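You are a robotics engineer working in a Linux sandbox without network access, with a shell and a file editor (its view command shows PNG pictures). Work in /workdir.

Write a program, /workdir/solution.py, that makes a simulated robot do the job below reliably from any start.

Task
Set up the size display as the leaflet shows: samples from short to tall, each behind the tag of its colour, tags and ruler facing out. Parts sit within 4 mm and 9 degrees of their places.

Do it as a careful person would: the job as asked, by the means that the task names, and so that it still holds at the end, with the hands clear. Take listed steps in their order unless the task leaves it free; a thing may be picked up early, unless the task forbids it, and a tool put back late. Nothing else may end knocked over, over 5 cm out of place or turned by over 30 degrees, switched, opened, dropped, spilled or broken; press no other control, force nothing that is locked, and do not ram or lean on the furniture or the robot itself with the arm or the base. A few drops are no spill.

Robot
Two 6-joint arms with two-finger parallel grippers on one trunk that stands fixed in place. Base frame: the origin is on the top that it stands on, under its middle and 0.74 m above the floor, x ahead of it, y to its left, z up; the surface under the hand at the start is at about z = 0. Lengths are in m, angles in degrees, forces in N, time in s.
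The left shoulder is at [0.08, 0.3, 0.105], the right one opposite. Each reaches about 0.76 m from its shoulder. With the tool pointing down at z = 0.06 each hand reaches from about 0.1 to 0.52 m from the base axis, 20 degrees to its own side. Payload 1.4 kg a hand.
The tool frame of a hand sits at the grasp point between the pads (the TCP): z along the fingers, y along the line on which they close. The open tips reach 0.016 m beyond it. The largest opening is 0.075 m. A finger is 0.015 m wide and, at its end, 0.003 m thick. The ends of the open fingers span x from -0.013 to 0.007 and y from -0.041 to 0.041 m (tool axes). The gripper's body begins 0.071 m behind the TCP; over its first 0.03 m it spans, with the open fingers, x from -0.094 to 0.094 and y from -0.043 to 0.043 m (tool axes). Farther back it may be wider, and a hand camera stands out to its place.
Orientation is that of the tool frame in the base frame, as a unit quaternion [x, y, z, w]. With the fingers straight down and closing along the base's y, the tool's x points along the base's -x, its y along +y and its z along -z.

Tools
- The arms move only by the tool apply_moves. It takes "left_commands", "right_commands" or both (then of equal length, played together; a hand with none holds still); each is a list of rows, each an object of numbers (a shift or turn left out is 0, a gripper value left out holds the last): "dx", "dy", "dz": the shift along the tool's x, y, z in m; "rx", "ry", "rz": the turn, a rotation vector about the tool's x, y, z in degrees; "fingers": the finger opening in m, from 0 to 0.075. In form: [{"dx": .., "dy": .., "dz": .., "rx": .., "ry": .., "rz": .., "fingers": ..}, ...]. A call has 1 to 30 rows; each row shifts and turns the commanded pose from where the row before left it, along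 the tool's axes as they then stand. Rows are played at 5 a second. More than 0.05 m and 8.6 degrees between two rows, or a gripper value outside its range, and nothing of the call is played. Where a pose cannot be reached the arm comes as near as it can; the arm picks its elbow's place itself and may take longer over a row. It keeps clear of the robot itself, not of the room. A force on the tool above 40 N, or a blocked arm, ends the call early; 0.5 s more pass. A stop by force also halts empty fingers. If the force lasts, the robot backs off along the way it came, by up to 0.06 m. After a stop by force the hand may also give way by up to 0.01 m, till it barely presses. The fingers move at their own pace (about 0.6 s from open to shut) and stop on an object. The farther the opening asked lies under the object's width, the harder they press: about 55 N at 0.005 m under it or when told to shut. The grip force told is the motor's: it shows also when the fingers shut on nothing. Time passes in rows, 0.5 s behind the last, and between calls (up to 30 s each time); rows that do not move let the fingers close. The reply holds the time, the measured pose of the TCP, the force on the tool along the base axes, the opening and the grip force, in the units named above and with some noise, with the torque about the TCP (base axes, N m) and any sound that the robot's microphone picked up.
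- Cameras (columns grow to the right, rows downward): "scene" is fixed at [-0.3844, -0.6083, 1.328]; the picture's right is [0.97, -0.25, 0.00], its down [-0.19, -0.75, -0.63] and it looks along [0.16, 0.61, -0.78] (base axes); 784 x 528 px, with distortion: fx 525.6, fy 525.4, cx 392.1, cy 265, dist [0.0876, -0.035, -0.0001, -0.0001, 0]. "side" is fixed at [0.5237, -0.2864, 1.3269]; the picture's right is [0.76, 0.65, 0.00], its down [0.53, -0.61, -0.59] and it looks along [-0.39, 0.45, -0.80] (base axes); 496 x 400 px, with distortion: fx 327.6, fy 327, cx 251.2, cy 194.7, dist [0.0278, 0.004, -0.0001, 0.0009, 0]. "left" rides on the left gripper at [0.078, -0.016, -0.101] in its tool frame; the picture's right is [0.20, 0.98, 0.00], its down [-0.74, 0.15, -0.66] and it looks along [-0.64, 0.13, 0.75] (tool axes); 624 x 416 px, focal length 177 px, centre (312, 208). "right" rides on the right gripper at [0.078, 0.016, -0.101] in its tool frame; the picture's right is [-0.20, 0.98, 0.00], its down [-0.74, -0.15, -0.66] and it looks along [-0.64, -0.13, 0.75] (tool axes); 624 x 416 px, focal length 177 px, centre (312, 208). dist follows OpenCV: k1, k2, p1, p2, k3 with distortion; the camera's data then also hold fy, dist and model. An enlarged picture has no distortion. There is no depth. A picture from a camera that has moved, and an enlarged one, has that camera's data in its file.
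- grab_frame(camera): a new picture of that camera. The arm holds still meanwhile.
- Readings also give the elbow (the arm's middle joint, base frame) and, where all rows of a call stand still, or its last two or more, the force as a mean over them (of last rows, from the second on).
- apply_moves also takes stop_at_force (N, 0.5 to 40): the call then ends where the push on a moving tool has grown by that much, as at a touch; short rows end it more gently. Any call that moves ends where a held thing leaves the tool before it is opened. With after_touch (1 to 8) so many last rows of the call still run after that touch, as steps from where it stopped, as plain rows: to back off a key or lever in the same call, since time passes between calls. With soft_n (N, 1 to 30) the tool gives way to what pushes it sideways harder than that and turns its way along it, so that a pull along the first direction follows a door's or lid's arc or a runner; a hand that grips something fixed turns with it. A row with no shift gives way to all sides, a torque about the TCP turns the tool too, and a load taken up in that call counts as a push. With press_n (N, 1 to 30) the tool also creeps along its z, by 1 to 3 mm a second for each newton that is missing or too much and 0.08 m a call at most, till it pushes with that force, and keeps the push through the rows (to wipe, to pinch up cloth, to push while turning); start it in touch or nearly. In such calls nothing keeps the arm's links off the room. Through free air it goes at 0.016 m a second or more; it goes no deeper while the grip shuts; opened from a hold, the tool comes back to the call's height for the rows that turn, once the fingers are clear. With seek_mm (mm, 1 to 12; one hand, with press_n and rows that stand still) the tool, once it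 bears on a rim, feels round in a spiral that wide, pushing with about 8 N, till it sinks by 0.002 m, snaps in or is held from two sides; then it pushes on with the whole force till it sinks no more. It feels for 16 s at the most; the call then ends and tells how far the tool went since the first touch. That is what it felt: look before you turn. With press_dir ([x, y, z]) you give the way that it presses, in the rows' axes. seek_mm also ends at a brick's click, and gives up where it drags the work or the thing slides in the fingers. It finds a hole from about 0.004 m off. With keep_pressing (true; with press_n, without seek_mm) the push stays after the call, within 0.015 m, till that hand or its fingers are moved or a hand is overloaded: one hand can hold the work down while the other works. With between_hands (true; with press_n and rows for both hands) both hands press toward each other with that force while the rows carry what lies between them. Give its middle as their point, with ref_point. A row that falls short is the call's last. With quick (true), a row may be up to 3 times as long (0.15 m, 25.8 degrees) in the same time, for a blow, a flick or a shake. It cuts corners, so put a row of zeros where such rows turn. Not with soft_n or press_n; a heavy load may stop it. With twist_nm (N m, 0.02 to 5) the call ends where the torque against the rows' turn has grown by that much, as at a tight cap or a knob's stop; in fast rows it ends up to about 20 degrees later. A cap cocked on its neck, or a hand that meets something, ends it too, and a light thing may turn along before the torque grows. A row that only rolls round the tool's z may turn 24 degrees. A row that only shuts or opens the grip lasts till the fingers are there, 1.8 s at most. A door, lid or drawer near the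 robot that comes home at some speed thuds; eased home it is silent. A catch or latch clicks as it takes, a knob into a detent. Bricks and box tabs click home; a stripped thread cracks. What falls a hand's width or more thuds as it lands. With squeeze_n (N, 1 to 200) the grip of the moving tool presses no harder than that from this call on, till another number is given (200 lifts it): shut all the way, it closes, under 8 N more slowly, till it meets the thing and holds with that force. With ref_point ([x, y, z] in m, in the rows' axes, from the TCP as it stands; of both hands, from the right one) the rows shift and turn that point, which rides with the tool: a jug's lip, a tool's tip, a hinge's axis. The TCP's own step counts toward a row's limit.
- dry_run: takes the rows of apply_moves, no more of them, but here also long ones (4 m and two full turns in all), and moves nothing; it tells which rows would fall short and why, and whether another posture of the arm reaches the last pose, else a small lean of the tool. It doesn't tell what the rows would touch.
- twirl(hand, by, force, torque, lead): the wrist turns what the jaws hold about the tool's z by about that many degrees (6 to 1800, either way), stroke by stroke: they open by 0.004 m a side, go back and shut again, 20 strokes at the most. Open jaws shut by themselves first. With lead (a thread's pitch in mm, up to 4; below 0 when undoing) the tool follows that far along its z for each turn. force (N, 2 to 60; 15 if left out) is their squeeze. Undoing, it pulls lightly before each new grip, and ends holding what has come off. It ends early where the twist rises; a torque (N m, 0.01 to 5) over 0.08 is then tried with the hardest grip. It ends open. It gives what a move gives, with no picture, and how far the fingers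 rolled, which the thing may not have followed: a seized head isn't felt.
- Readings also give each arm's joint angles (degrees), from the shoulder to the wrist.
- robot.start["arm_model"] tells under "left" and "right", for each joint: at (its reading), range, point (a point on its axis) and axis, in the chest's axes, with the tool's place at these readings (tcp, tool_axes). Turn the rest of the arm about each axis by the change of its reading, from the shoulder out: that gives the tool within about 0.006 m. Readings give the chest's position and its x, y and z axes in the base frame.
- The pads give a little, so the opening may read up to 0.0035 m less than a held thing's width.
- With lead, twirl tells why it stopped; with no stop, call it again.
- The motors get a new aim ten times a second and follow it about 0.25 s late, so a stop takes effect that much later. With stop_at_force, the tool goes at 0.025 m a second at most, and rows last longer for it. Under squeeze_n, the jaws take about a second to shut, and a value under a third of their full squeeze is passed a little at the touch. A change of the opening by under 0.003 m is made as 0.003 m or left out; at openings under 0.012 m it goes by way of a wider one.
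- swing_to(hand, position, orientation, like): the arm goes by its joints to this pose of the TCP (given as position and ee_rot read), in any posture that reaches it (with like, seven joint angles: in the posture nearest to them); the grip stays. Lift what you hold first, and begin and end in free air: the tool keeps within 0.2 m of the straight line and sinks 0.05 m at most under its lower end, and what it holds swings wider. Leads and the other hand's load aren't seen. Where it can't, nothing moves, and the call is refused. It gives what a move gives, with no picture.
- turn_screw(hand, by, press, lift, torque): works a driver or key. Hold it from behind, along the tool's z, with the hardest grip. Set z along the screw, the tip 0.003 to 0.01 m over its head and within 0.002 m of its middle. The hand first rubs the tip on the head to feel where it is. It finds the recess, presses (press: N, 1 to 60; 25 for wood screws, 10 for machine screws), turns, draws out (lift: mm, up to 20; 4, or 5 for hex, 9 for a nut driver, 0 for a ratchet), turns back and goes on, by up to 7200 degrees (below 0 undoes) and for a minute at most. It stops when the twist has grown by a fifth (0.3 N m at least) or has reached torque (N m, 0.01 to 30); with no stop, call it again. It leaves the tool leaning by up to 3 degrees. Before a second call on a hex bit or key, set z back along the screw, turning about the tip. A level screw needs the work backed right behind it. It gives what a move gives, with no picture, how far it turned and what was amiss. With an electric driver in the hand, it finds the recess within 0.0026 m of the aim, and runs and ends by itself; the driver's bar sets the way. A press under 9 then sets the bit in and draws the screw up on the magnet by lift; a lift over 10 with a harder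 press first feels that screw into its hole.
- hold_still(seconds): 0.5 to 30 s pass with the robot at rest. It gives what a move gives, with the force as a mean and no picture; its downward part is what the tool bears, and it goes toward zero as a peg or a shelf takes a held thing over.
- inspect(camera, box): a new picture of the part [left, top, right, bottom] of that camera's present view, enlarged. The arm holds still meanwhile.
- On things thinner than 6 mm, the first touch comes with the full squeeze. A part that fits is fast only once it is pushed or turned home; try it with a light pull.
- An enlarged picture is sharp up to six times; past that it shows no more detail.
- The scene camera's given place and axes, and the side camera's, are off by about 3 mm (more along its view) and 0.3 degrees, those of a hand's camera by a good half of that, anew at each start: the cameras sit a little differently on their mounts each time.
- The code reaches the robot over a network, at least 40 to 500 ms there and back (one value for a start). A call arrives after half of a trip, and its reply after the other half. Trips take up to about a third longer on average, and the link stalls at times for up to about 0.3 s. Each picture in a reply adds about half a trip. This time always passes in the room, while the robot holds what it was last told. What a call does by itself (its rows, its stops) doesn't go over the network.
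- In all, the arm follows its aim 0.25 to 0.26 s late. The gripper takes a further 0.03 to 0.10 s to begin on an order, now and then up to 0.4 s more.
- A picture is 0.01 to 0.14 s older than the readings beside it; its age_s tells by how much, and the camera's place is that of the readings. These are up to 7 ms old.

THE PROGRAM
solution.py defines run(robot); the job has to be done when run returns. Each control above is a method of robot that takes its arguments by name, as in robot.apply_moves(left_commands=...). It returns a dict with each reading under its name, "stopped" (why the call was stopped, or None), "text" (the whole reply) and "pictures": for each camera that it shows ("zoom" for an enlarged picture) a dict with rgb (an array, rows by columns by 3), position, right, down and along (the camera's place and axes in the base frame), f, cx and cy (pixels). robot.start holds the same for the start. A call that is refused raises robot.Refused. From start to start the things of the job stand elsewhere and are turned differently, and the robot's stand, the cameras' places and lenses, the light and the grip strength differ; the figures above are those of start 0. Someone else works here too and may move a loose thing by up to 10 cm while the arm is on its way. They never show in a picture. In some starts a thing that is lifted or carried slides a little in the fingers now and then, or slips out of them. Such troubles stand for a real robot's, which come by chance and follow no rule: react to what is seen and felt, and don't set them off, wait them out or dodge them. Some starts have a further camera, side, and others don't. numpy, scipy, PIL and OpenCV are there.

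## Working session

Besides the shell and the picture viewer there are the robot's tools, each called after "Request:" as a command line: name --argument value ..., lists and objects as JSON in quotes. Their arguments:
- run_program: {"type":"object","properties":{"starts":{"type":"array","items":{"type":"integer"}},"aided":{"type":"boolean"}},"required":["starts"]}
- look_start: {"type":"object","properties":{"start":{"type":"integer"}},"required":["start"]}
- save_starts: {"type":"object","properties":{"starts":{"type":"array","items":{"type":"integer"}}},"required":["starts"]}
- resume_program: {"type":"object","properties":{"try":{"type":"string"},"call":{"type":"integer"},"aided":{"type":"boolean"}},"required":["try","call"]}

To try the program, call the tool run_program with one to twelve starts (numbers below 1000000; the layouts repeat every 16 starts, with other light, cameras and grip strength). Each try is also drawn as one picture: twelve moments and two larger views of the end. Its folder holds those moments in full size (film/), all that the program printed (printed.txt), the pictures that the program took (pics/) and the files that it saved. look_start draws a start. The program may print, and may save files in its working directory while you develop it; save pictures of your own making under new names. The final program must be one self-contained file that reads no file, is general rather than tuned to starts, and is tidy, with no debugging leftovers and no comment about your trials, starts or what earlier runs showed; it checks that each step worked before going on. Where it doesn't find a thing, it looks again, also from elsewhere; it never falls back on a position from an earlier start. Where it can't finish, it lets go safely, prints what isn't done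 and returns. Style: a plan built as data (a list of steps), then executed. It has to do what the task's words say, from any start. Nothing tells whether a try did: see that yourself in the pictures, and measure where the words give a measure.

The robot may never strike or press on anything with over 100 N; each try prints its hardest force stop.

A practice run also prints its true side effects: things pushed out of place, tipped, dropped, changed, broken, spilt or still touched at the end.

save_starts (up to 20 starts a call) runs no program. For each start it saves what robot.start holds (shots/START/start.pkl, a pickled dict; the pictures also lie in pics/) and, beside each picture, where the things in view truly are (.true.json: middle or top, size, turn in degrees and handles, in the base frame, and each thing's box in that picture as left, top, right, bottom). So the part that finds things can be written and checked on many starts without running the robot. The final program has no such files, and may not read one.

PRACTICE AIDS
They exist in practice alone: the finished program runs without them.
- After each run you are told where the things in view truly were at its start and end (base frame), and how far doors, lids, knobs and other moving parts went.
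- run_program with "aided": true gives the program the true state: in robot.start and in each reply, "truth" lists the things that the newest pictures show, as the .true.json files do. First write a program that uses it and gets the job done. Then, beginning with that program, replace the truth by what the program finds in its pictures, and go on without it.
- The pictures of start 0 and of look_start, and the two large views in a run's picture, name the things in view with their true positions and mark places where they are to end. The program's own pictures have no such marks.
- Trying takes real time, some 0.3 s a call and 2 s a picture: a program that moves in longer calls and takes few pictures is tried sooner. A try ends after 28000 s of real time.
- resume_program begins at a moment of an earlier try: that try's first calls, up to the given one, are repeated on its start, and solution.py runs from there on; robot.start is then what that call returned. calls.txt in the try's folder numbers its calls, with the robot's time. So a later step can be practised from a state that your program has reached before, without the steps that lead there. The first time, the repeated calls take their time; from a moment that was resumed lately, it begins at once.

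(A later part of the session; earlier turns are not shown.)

```bash
cd /workdir; cat src/70_worker.py src/80_plan.py
```

```text
# ---------------------------------------------------------------- the skills

def around(thing, room):
    """The corners of a box round a thing."""
    return np.vstack([apply(thing.pose, thing.shape.corners) + room * np.array(way) for way in np.vstack([np.eye(3), -np.eye(3)])])


@dataclass
class Load:
    """A part that is in a hand, the seat that it is meant for, and how often it has missed that."""
    part: Thing
    grip: Grip
    seat: Seat
    held: np.ndarray        # its pose in the tool when it was taken, or last seen to have slid
    misses: int = 0


class Worker:
    def __init__(self, robot):
        self.arms = [Arm(robot, hand) for hand in SIDES]
        self.scene, self.load = None, None
        self.arm = self.arms[0]     # the one that is out over the bench

    # Getting about

    def room(self, arm, **limits):
        if self.load and self.load.grip.arm is arm:
            return Room(self.scene, arm, arm.width, apply(inv(self.load.grip.tool), self.load.part.shape.skin), **limits)
        return Room(self.scene, arm, arm.opening, **limits)

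    def park(self, **limits):
        if joint_distance(self.arm.read, self.arm.parked) > 0.02:
            self.room(self.arm, **limits).go(self.arm.parked)

    def use(self, arm):
        if arm is not self.arm:
            self.park()
            self.arm = arm

    def walk_round(self, arm, points, near, far, count, **limits):
        """Stop at several places from which the arm's camera sees these points."""
        self.use(arm)
        room, used = self.room(arm, **limits), []
        with suppress(Failed):
            arm.rise(TRAVEL_GAP - room.gaps(arm.read[None])[0, 0])
        for _ in range(count):
            q = room.vantage(points, near, far, used)
            if q is not None:
                used.append(q)
                with suppress(Failed):
                    room.go(q)
                    yield

    def nearest_arm(self, thing):
        return min(self.arms, key=lambda arm: norm((arm.foot - thing.pose)[:3, 3]))

    # Looking

    def sweep(self, yaws):
        """Views of the whole bench from both hands, high above it."""
        views = []
        for arm in self.arms:
            for way in (1, -1):
                for yaw in yaws[::way]:
                    arm.travel([raised(yaw * arm.side, -15 * way * arm.side, 90 * way * arm.side)])
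                    views += [look(arm), zoom(arm, (0, 0, 312, 208)), zoom(arm, (312, 0, 624, 208))]
            arm.travel([arm.parked])
        return views

    def survey(self):
        """Find the things. Views of the board, from afar and then from ever nearer, tell the arms' errors."""
        for arm in self.arms:
            arm.rise(0.03)
            arm.travel([raised(arm.read[0] / DEG)], fingers=0.012)
        views = self.sweep(range(-80, 101, 30))
        for arm in self.arms:
            arm.gains = whiteness([view.rgb for view in views[::3] if view.arm is arm])
        self.scene = Scene(self.arms, views, find_board(views))
        for margin in (25 * MM, 0.0):
            board, things = self.scene.board, self.scene.others(self.scene.board)
            top = apply(board.pose, [row[0] for row in BOARD.rims[::5]])
            for arm in self.arms:
                views += [look(arm, around(board, 0.02)) for _ in self.walk_round(arm, top, 0.17, 0.3 + 2 * margin, 4, margin=margin)]
                self.park(margin=margin)
            pose = calibrate(views, board.pose, 12 * MM, things=things, roam=True)
            self.scene = Scene(self.arms, views, calibrate(views, pose, 5 * MM, things=things))
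        self.settle_doubts()

    def views_round(self, thing, radius):
        """Ever more views, three at least, of all within the radius of a thing. The arm keeps above its height."""
        middle = apply(thing.pose, thing.shape.corners.mean(0))
        ring = middle + Rod.spokes(np.arange(8) * np.pi / 4) * (radius + thing.shape.radius)
        top = max(apply(inner.pose, inner.shape.corners)[:, Z].max() for inner in self.scene.with_contents(thing))
        arm, views = self.load.grip.arm if self.load else self.nearest_arm(thing), []
        for _ in self.walk_round(arm, np.vstack([middle, (middle + ring) / 2]), 0.16 + radius / 2, 0.27 + radius / 2, 5, floor=min(top, 0.1)):
            views.append(look(arm, np.vstack([ring, around(thing, 0.02)])))
            if len(views) >= 3:
                yield views

    def examine(self, part, glimpse):
        """Take a close look at what may be a lost part; tells whether it is."""
        views = self.views_round(Thing(part.name, part.shape, glimpse), 0.03)
        return any(self.scene.identify(part, glimpse, some) for some in itertools.islice(views, 2))

    def seek(self, thing, radius=0.13):
        """Look for a lost thing round the place where it was. A part that is not found there is forgotten."""
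        if not thing.shape.holds:
            return any(self.scene.find_holder(thing, views, radius) for views in self.views_round(thing, radius))
        self.scene.things = self.scene.others(thing)
        near, tried = norm((GRID - thing.pose[:3, 3])[..., :2]) < radius + thing.shape.height / 2, []
        for views in itertools.islice(self.views_round(thing, radius), 0, None, 2):
            for glimpse in [seen.pose for seen in self.scene.glimpses(thing.shape, views, rests(thing.shape), near, 2)] + [thing.pose]:
                if all(norm(apply(glimpse, thing.shape.middle) - middle) > 0.02 for middle in tried):
                    tried.append(apply(glimpse, thing.shape.middle))
                    if self.examine(thing, glimpse):
                        return True
        return False

    def settle_doubts(self):
        """Take a closer look at the glimpses of parts that are still missing."""
        for part in list(self.scene.doubts):
            if self.scene.missing(part.shape):
                self.scene.doubts.remove(part)
                self.examine(part, part.pose)

    def look_again(self, name, shape):
        """Search all over the bench, from new places, for a missing part."""
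        self.park()
        views = self.sweep(np.arange(-75, 96, 28) + RANDOM.uniform(-5, 5))
        self.scene.doubts = [Thing(name, shape, seen.pose) for seen in self.scene.glimpses(shape, views, rests(shape), True, 5)]
        self.settle_doubts()

    def in_hand(self):
        if not self.load:
            return []
        self.load.part.pose = self.load.grip.arm.tool() @ inv(self.load.grip.tool)
        return [self.load.part]

    def look_round(self):
        """A wide view, in which everything has to be where it was."""
        view = look(self.arm)
        self.scene.watch(view, self.in_hand())
        return view

    def measure(self, thing, view, reach, up, tilt, least=0.5):
        """The pose of a resting thing in a near view. The low things that stand in it help to tell."""
        group = [inner for inner in self.scene.with_contents(thing) if inner is thing or inner.shape.height < 0.05]
        spread = sliding(thing.pose, reach, 6 * DEG if thing.shape.turns or lying(thing.pose) else 1e-4, up, tilt)
        others, is_part = self.scene.others(*group) + self.in_hand(), bool(thing.shape.holds)
        lenient = thing.shape not in TAGS.values()      # by its edges alone, an empty slot would pass for a tag
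        fits = [fit(Group(group), [view], thing.pose @ shift(x), spread, others, reach, lenient=lenient)
                for x in ((0,) if is_part else (0, -6 * MM, 6 * MM))]
        seen = best_of(fits, 1.05)
        print("   see", thing.name, round(seen.support, 2), seen.count, untwist(inv(thing.pose) @ seen.pose) / U, [f is seen for f in fits].index(True))  # dbg
        if seen.count < least * seen.sought or (is_part and seen.count < 12):
            raise Lost(thing)
        return seen.pose if seen.count >= 12 else thing.pose

    def relocate(self, thing, view, reach=10 * MM):
        """Correct the pose of a resting thing and its contents; gives how far it was off."""
        before = thing.pose
        self.scene.move(thing, self.measure(thing, view, reach, 1.3 * MM if thing.shape.holds else 3 * MM, 0.4 * DEG))
        return norm((thing.pose - before)[:3, 3])

    def measure_grip(self, view):
        """Correct how the part sits in the hand: it may have slid or swung between the pads."""
        part, grip = self.load.part, self.load.grip
        if not grip.is_shut_on_part():
            raise Failed(f"the {part.name} slipped out of the fingers")

        def fit_from(held, doubt=1):
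            spread = spread_in(held, [2 * MM * doubt, 1 * MM, 2 * MM * doubt, 0.6 * DEG, 1.5 * DEG * doubt ** 2, 0.8 * DEG])
            return fit(part.shape, [view], view.tool @ held, spread, self.scene.things, 6 * MM * doubt, lenient=True)

        first = fit_from(self.load.held)
        seen = best_of([first, fit_from(inv(grip.tool))], 1.15)
        if seen.support < 0.55:
            other = best_of([fit_from(PAD @ turn(Y, swung * DEG) @ inv(PAD) @ inv(grip.tool) @ shift(z=slid * MM), 2)
                             for swung, slid in itertools.product((0, -12, 12, -26, 26), (0, -7))], 1.1)
            seen = other if other.support > max(0.75, seen.support + 0.25) else seen
        print("   held", round(seen.support, 2), seen.count, untwist(inv(view.tool) @ seen.pose @ inv(self.load.held)) / U, seen is first, round(first.support, 2))  # dbg
        if seen.support > 0.4 and seen.count >= 12:
            grip.tool = inv(seen.pose) @ view.tool
            if seen is not first:
                self.load.held = inv(grip.tool)

    def sight(self, seat):
        """Measure the seat's holder and the part in the hand in one picture."""
        place = Thing("seat", PLINTH, seat.pose)
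        view = look(self.arm, np.vstack([around(self.in_hand()[0], 0.008), around(place, 0.04)]))
        self.measure_grip(view)
        self.relocate(seat.holder, view, 5 * MM)

    # Taking and placing

    def take(self, part, grip, seat):
        arm, opening = grip.arm, grip.width + SPARE
        holder = self.scene.holder_of(part)
        self.use(arm)
        if arm.opening > opening:
            arm.set_fingers(opening)
        for _ in range(3):
            tool = part.pose @ grip.tool
            way = way_out(self.scene, arm, part, part.pose, tool, grip.width)[1]
            if way is None:
                raise Failed(f"there is no room to take the {part.name}")
            self.room(arm).go(arm.solve(shift(*way) @ tool))
            if arm.opening < opening:
                arm.set_fingers(opening)
            view = self.look_round()
            if holder and part.shape.turns == 1:
                off = self.relocate(holder, view)
                with suppress(Lost):
                    self.relocate(holder, look(arm, around(part, 0.05)), 4 * MM)
            else:
                off = self.relocate(part, look(arm, around(part, 0.025)))
            if off < 7 * MM:
                break
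        tool, depth = part.pose @ grip.tool, self.scene.depth_of(part)
        try:
            arm.glide(shift(*way * 0.75) @ tool)
            arm.glide(shift(*way * 0.08) @ tool)
            arm.home_in(tool, PAD[:3, 3], 1.5 * MM)
            if part.shape.turns == 1 and lying(part.pose):      # the fingertips come down on the top that it lies on
                arm.glide(shift(z=-5 * MM) @ tool, 0.015, PAD[:3, 3], -1 * UP)
            print("   land", untwist(inv(tool) @ arm.tool()) / U)  # dbg
            arm.set_fingers(0)
            print("   width", arm.width / MM, grip.width / MM)  # dbg
            if not grip.is_shut_on_part():
                raise Lost(part)
        except Failed:
            arm.set_fingers(opening)
            arm.glide(shift(*way) @ tool)
            raise
        grip.tool = grip.tool @ twist(untwist(inv(tool) @ arm.tool()) * [1, 0, 1, 0, 1, 0])     # the pads square up the rest
        self.scene.things.remove(part)
        self.load = Load(part, grip, seat, inv(grip.tool))
        arm.rise(depth + HOVER)
        self.measure_grip(look(arm, around(self.in_hand()[0], 0.012)))

    def insert(self):
        """Dip the part's toe into the seat, draw it to the wall, stand the part up there and press it home. Gives its pose."""
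        part, grip, arm = self.load.part, self.load.grip, self.arm
        for margin in (0, -2.5 * MM):
            cost, entry = choose_entry(self.scene, part, grip, self.load.seat, variants(part.shape), margin)
            if np.isfinite(cost):
                break
        else:
            raise Failed(f"there is no room to set the {part.name} in")
        seat = entry.seat
        print("  entry", round(cost, 2), entry.toe / MM, entry.slant / DEG, "in tool", unit(entry.inset) @ grip.tool[:3, :3])  # dbg
        for _ in range(3):
            self.room(arm).go(arm.solve(entry.pose(HOVER) @ grip.tool))
            if self.relocate(seat.holder, self.look_round(), 12 * MM) < 8 * MM:
                break
        self.sight(seat)
        arm.glide(entry.pose(5 * MM) @ grip.tool)
        self.sight(seat)
        toe = apply(inv(grip.tool), entry.toe)
        wall = apply(entry.pose(0, 0), entry.toe)
        toward = -seat.pose[:3, :3] @ entry.inset / INSET
        across = seat.pose[:3, Y] if part.shape.turns == 1 else unit(toward)

        def off():
            return apply(arm.tool(), toe) - wall

        def dbg(tag):  # dbg
            print("    ", tag, off() @ seat.pose[:3, :3] / MM, untwist(inv(seat.pose) @ arm.tool() @ inv(grip.tool))[3:] / DEG, (arm.aim - arm.read) / DEG)  # dbg

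        def dip(aside):
            over = shift(*aside * across) @ entry.pose(1.5 * MM) @ grip.tool
            if aside:
                arm.glide(shift(z=1.5 * MM) @ over)
            arm.home_in(over, toe, 0.7 * MM)
            dbg("over")  # dbg
            for _ in range(2):
                arm.nudge(toe, -UP * (off()[Z] + INSET + 0.5 * MM))
                dbg("dip ")  # dbg
                if off()[Z] < -2.5 * MM or abs(off() @ across - aside) > 2 * MM and part.shape.turns == 1:
                    break
            return off()[Z] < -2.5 * MM

        if not any(dip(aside * MM) for aside in (0, 1.2, -1.2)):
            raise Failed(f"the {part.name} missed its seat")
        arm.nudge(toe, (1 - off() @ toward / (toward @ toward * MM)) * MM * toward - UP * np.clip(off()[Z] + INSET, 0, 0.5 * MM))
        dbg("wall")  # dbg
        for _ in range(2):
            arm.sway(toe, 0.2 * across, 0.9 * toward)
            dbg("push")  # dbg
            if off() @ unit(toward) > -2 * MM:
                break
        home = seat.pose @ grip.tool
        arm.glide(shift(z=max(seat.depth + off()[Z] - 3 * MM, 0)) @ home, 0.015, toe, 1.1 * toward - 2 * UP)
        dbg("up  ")  # dbg
        arm.glide(home, 0.015, toe, -4 * UP)
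        dbg("home")  # dbg
        if off()[Z] + seat.depth > 3.5 * MM or norm(off()[:2]) > 9 * MM:
            raise Failed(f"the {part.name} did not go in")
        return seat.pose

    def set_down(self):
        """Put the part on the bare bench. Gives its pose."""
        part, grip, seat, arm = self.load.part, self.load.grip, self.load.seat, self.arm
        costs = station_costs(self.scene, arm, part, seat, grip.tool[None], np.array([grip.width]))[0]
        if np.isinf(costs.min()):
            raise Failed(f"there is no room to set the {part.name} down")
        pose = seat.pose @ variants(part.shape)[costs.argmin()]
        self.room(arm).go(arm.solve(shift(z=HOVER) @ pose @ grip.tool))
        self.measure_grip(look(arm, around(self.in_hand()[0], 0.012)))
        arm.glide(pose @ grip.tool, 0.015, inv(grip.tool)[:3, 3], -3 * UP)
        return shift(*(self.in_hand()[0].pose - pose)[:2, 3]) @ pose

    def place(self):
        """Bring the part to its seat, let go of it and look how it stands."""
        part, grip, seat, arm = self.load.part, self.load.grip, self.load.seat, self.arm
        part.pose = self.insert() if seat.depth else self.set_down()
        arm.play([arm.read, arm.read])
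        arm.set_fingers(grip.width + SPARE)
        self.load = None
        tool = arm.tool(arm.read)
        way = way_out(self.scene, arm, part, part.pose, shift(z=2 * MM) @ tool, grip.width)[1]
        self.scene.things.append(part)
        arm.glide(shift(*UP * 0.03 if way is None else way) @ tool, 0.05)
        if seat.depth:
            self.confirm(part, seat)
        else:
            self.relocate(part, look(arm, around(part, 0.04)))

    def confirm(self, part, seat):
        """Look whether a part is in its seat: from where the hand is, then from other sides."""
        pose, points = None, apply(part.pose, part.shape.skin[part.shape.skin[:, Z] > seat.depth])
        for _ in itertools.chain([None], self.walk_round(self.arm, points, 0.15, 0.25, 3)):
            view = look(self.arm, around(part, 0.04))
            with suppress(Lost):
                self.relocate(seat.holder, view, 6 * MM)
                pose = self.measure(part, view, 4 * MM, 3 * MM, 3 * DEG, 0.5 if part.shape.turns == 1 else 0.78)
                if seat.has(Thing(part.name, part.shape, pose)):
                    return
        if pose is None:
            raise Lost(part)
        part.pose = pose

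    # Deciding

    def choose(self, parts, seat):
        """Which of these parts to take, the grip, and where to take it: to the seat or to a stop on the way."""
        parts = [part for part in parts if norm((part.pose - seat.pose)[:3, 3]) < 0.025] or parts
        starts = {part: Seat(BENCH, part.pose, self.scene.depth_of(part)) for part in parts}
        moves = [(part, grip, seat) for part in parts if (grip := choose_grip(self.scene, part, starts[part], seat))]
        if moves:
            return min(moves, key=lambda move: move[1].cost)
        for part in parts:
            if move := choose_stop(self.scene, part, starts[part], seat, self.scene.stops_for(part, seat)):
                return part, *move
        return None

    def recover(self, trouble):
        """Get clear after something went wrong, and find what is lost."""
        print("  TROUBLE", trouble)  # dbg
        lost = trouble.thing if isinstance(trouble, Lost) else None
        with suppress(Failed):
            if self.load and not self.load.grip.is_shut_on_part():
                lost, self.load = self.in_hand()[0], None
                lost.pose = standing(*lost.pose[:2, 3], heading(lost.pose))
            if self.load:
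                self.load.misses += 1
                rim = self.load.seat.pose[Z, 3] + self.load.seat.depth
                self.arm.rise(rim + HOVER - self.in_hand()[0].pose[Z, 3])
            if lost:
                self.seek(lost)

    def put_aside(self):
        """Put whatever is in the hand down where it can wait."""
        for stop in self.scene.stops_for(self.load.part) if self.load else ():
            try:
                if self.load:
                    self.load.seat = stop
                    self.place()
            except Failed as trouble:
                self.recover(trouble)

    def set_up(self, name, shape, seat, is_placed):
        """Get a part of this shape into the seat, in several attempts if need be."""
        trouble, searched = "it does not stay in its place", False
        for _ in range(10):
            try:
                if self.load and self.load.misses >= 3:
                    self.put_aside()
                if not self.load:
                    if any(seat.has(part) for part in self.scene.like(shape)):
                        return
                    parts = [part for part in self.scene.like(shape) if not is_placed(part)]
                    if not parts and not searched:
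                        searched = True
                        self.look_again(name, shape)
                        continue
                    if not (move := self.choose(parts, seat)):
                        trouble = "it is out of reach" if parts else "it was not found"
                        break
                    print("  take", move[0].name, move[0].pose[:3, 3] / MM, move[1].arm.hand, round(move[1].cost, 2), round(lean(move[1].tool @ TOOL_DOWN) / DEG), round(move[1].width / MM), move[2] is seat)  # dbg
                    self.take(*move)
                self.place()
            except Failed as failure:
                trouble = str(failure)
                self.recover(failure)
        self.put_aside()
        raise Failed(trouble)

    def review(self):
        """Look at the whole display from several sides, and find whatever has left its place."""
        board = self.scene.board
        for _ in self.walk_round(self.nearest_arm(board), around(board, 0.0)[:8], 0.22, 0.34, 3, margin=10 * MM):
            try:
                self.look_round()
            except Lost as trouble:
                self.recover(trouble)
# ---------------------------------------------------------------- the plan

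@dataclass(eq=False)
class Step:
    """A part, and its place on the board: x and y, and the heights of the seat's floor and rim (mm)."""
    stage: int              # the number of its picture on the leaflet
    what: str
    shape: Shape
    x: float
    y: float
    floor: float
    rim: float
    after: "Step" = None    # the step that makes its seat

    def seat(self, board):
        return Seat(board, shift(self.x * MM, self.y * MM, self.floor * MM), (self.rim - self.floor) * MM)

    def is_done(self, scene):
        return bool(scene) and any(self.seat(scene.board).has(part) for part in scene.like(self.shape))


PLAN = [Step(2, f"plinth {k + 1}", PLINTH, x, 20, 20, 28) for k, x in enumerate(PLACES)]
PLAN += [Step(3, name, shape, plinth.x, 20, 30, 48, plinth) for (name, shape), plinth in zip(SAMPLES.items(), PLAN)]
PLAN += [Step(4, "ruler", RULER, RULER_PLACE, 20, 8, 28)]
PLAN += [Step(5, f"{name}'s tag", shape, x, -40, 16, 28) for (name, shape), x in zip(TAGS.items(), PLACES)]


def carry_out(worker, troubles):
    """Do the steps that are not done, stage by stage; one that fails gets a second turn at the end of its stage."""
    scene = worker.scene

    def is_placed(part):
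        return any(step.shape is part.shape and step.seat(scene.board).has(part) for step in PLAN)

    for _, stage in itertools.groupby(PLAN, lambda step: step.stage):
        for step in list(stage) * 2:
            if step.after and not step.after.is_done(scene):
                troubles[step] = f"{step.after.what} is not in place"
            elif not step.is_done(scene) and not worker.load:
                print("STEP", step.what)  # dbg
                try:
                    worker.set_up(step.what, step.shape, step.seat(scene.board), is_placed)
                except Failed as failure:
                    troubles[step] = failure


def run(robot):
    worker, troubles = Worker(robot), {}
    try:
        worker.survey()
        carry_out(worker, troubles)
        print("STEP review")  # dbg
        worker.review()
        carry_out(worker, troubles)
        worker.park()
    except Failed as failure:
        print(f"Stopped, as {failure}.")
    for step in PLAN:
        if not step.is_done(worker.scene):
            print(f"Not done: {step.what}, as {troubles.get(step, 'the work did not get that far')}.")
```

```bash
cd /workdir; cat dev/hook.py; ls -la runs/024_start112 | head -20
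```

```text
import pickle as _pickle, traceback as _tb, builtins as _b, sys as _sys
_TR=[];_NOW=[0]
def print(*a):
    s=' '.join(map(str,a));_TR.append('%d '%_NOW[0]+s)
    if s.startswith(('Not done','Stopped')): _b.print(s)
class _Logger:
    def __init__(s, robot):
        s.r, s.start, s.Refused, s.log = robot, robot.start, robot.Refused, []
        s.keep('start', {}, robot.start)
    def keep(s, name, kw, reply):
        r = {k: v for k, v in reply.items() if k != 'text' or name in ('dry_run',) or kw.get('press_n') or reply.get('stopped')}
        r['pictures'] = {c: {k: v for k, v in p.items() if k != 'rgb'} for c, p in reply.get('pictures', {}).items()}
        s.log.append((name, kw, r));_NOW[0]=len(s.log)-1
    def __getattr__(s, name):
        def call(**kw):
            try: reply = getattr(s.r, name)(**kw)
            except s.Refused as e:
                s.log.append((name, kw, dict(refused=str(e)))); raise
            s.keep(name, kw, reply); return reply
        return call
_fit=fit;NOTES=[];_FITS=[]
def _nm(shape): return ([k for k,s in ALLSHAPES.items() if s is shape]+[None])[0]
def fit(shape,views,pose,spread,things=(),reach=.008,slack=0.0,lenient=False):
    f=_fit(shape,views,pose,spread,things,reach,slack,lenient)
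    who=_sys._getframe(1).f_code.co_name
    if len(views)==1 and who not in('calibrate','settle','<genexpr>','find_board'):
        v=views[0];nm=[(_nm(m.shape),m.pose) for m in shape.members] if isinstance(shape,Group) else _nm(shape)
        if nm: _FITS.append(dict(call=_NOW[0],who=who,shape=nm,start=pose,pose=f.pose,spread=spread,reach=reach,lenient=lenient,support=f.support,count=f.count,hand=v.arm.hand,q=v.q,pull=v.pull,width=v.width,error=v.arm.error.copy(),gains=v.arm.gains,
            things=[(_nm(t.shape),t.pose) for t in things if _nm(t.shape)]))
    return f
ALLSHAPES=dict(board=BOARD,rack=RACK,tray=TRAY,leaflet=LEAFLET,plinth=PLINTH,ruler=RULER,**SAMPLES,**{k+' tag':s for k,s in TAGS.items()})
_run = run
def run(robot):
    np.set_printoptions(precision=1,suppress=True,linewidth=170)
    L = _Logger(robot)
    try: _run(L)
    except Exception: print(_tb.format_exc()[-1500:]);_b.print(_tb.format_exc()[-200:])
    finally:
        _pickle.dump(L.log, open('log.pkl', 'wb')); _pickle.dump(NOTES, open('notes.pkl', 'wb')); _pickle.dump(_FITS, open('fits.pkl', 'wb')); open('trace.txt','w').write('\n'.join(_TR)+'\n')
        _b.print('troubles',sum('TROUBLE' in t for t in _TR))
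import copy as _copy
_recover=Worker.recover;_choose=Worker.choose
def _snap(w,tag):
    S=w.scene;ld=w.load
    NOTES.append(dict(call=_NOW[0],tag=tag,things=[(_nm(t.shape),t.pose.copy(),t.berth) for t in S.things],taken=np.packbits(S.taken),arm=w.arm.hand,
        arms=[dict(error=a.error,read=a.read,aim=a.aim,width=a.width,opening=a.opening,barred=list(a.barred),gains=a.gains) for a in w.arms],
        load=ld and (_nm(ld.part.shape),ld.grip.tool.copy(),ld.grip.width,_nm(ld.seat.holder.shape),ld.seat.local,ld.seat.depth)))
def _rec(w,t): _snap(w,str(t));return _recover(w,t)
def _cho(w,*a):
    m=_choose(w,*a)
    if m is None or not NOTES: _snap(w,'choose')
    return m
Worker.recover=_rec;Worker.choose=_cho
total 1356
drwxr-xr-x  4 agent agent    4096 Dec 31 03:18 .
drwxr-xr-x 71 agent agent    4096 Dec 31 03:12 ..
-rw-r--r--  1 agent agent    6192 Jan  1  1970 calls.txt
drwxr-xr-x  2 agent agent    4096 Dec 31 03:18 film
-rw-r--r--  1 agent agent 1353937 Jan  1  1970 film.png
drwxr-xr-x  2 agent agent    4096 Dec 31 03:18 pics
-rw-r--r--  1 agent agent     139 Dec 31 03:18 printed.txt
-rw-r--r--  1 agent agent    2653 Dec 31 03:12 solution.py
```

```bash
cd /workdir; cat runs/024_start112/printed.txt; head -c 1500 runs/024_start112/solution.py; ls -la runs/023_start112 | head; ls -d runs/024*
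```

```text
0.0351
stopped in row 12 (left hand): the held thing left the tool; the commanded pose is now the measured one 0.0 [0.215, 0.5134, 0.0711]
ROWS=[{'dx': -0.0017, 'dy': 0.0044, 'dz': -0.0041, 'rx': -1.29, 'ry': 0.4, 'rz': 0.66}, {'dx': -0.002, 'dy': 0.0019, 'dz': -0.0001, 'rx': -0.43, 'ry': -0.01, 'rz': 0.48}, {'dx': -0.0028, 'dy': 0.0006, 'dz': -0.0002, 'rx': -0.13, 'ry': 0.05, 'rz': 0.66}, {'dx': -0.004, 'dy': 0.0005, 'dz': -0.0002, 'rx': -0.09, 'ry': 0.08, 'rz': 0.98}, {'dx': -0.0058, 'dy': 0.0007, 'dz': -0.0004, 'rx': -0.14, 'ry': 0.1, 'rz': 1.37}, {'dx': -0.0077, 'dy': 0.001, 'dz': -0.0005, 'rx': -0.2, 'ry': 0.14, 'rz': 1.85}, {'dx': -0.0101, 'dy': 0.0012, 'dz': -0.0008, 'rx': -0.26, 'ry': 0.15, 'rz': 2.37}, {'dx': -0.0124, 'dy': 0.0015, 'dz': -0.001, 'rx': -0.33, 'ry': 0.16, 'rz': 2.9}, {'dx': -0.0149, 'dy': 0.0017, 'dz': -0.0012, 'rx': -0.43, 'ry': 0.15, 'rz': 3.47}, {'dx': -0.0175, 'dy': 0.0021, 'dz': -0.0017, 'rx': -0.53, 'ry': 0.12, 'rz': 4.07}, {'dx': -0.0198, 'dy': 0.0023, 'dz': -0.002, 'rx': -0.65, 'ry': 0.06, 'rz': 4.57}, {'dx': -0.022, 'dy': 0.0026, 'dz': -0.0025, 'rx': -0.75, 'ry': -0.01, 'rz': 4.99}, {'dx': -0.0239, 'dy': 0.0029, 'dz': -0.003, 'rx': -0.88, 'ry': -0.11, 'rz': 5.33}, {'dx': -0.0254, 'dy': 0.0032, 'dz': -0.0035, 'rx': -0.99, 'ry': -0.22, 'rz': 5.57}, {'dx': -0.0265, 'dy': 0.0034, 'dz': -0.0039, 'rx': -1.1, 'ry': -0.35, 'rz': 5.7}, {'dx': -0.0271, 'dy': 0.0036, 'dz': -0.0043, 'rx': -1.18, 'ry': -0.47, 'rz': 5.72}, {'dx': -0.027, 'dy': 0.0037, 'dz': -0.0047, 'rx': -1.24, 'ry': -0.58, 'rz': 5.61}, {'dx': -0.0265, 'dy': 0.0039, 'dz': -0.0049, 'rx': -1.28, 'ry': -0.67, 'rz': 5.42}, {'dx':total 6868
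drwxr-xr-x  4 agent agent    4096 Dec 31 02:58 .
drwxr-xr-x 71 agent agent    4096 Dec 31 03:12 ..
-rw-r--r--  1 agent agent   24468 Jan  1  1970 calls.txt
drwxr-xr-x  2 agent agent    4096 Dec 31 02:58 film
-rw-r--r--  1 agent agent 1374023 Jan  1  1970 film.png
-rw-r--r--  1 agent agent  872687 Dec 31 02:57 fits.pkl
-rw-r--r--  1 agent agent 3670877 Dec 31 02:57 log.pkl
-rw-r--r--  1 agent agent  902571 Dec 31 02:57 notes.pkl
drwxr-xr-x  2 agent agent   20480 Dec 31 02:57 pics
runs/024_start112
```

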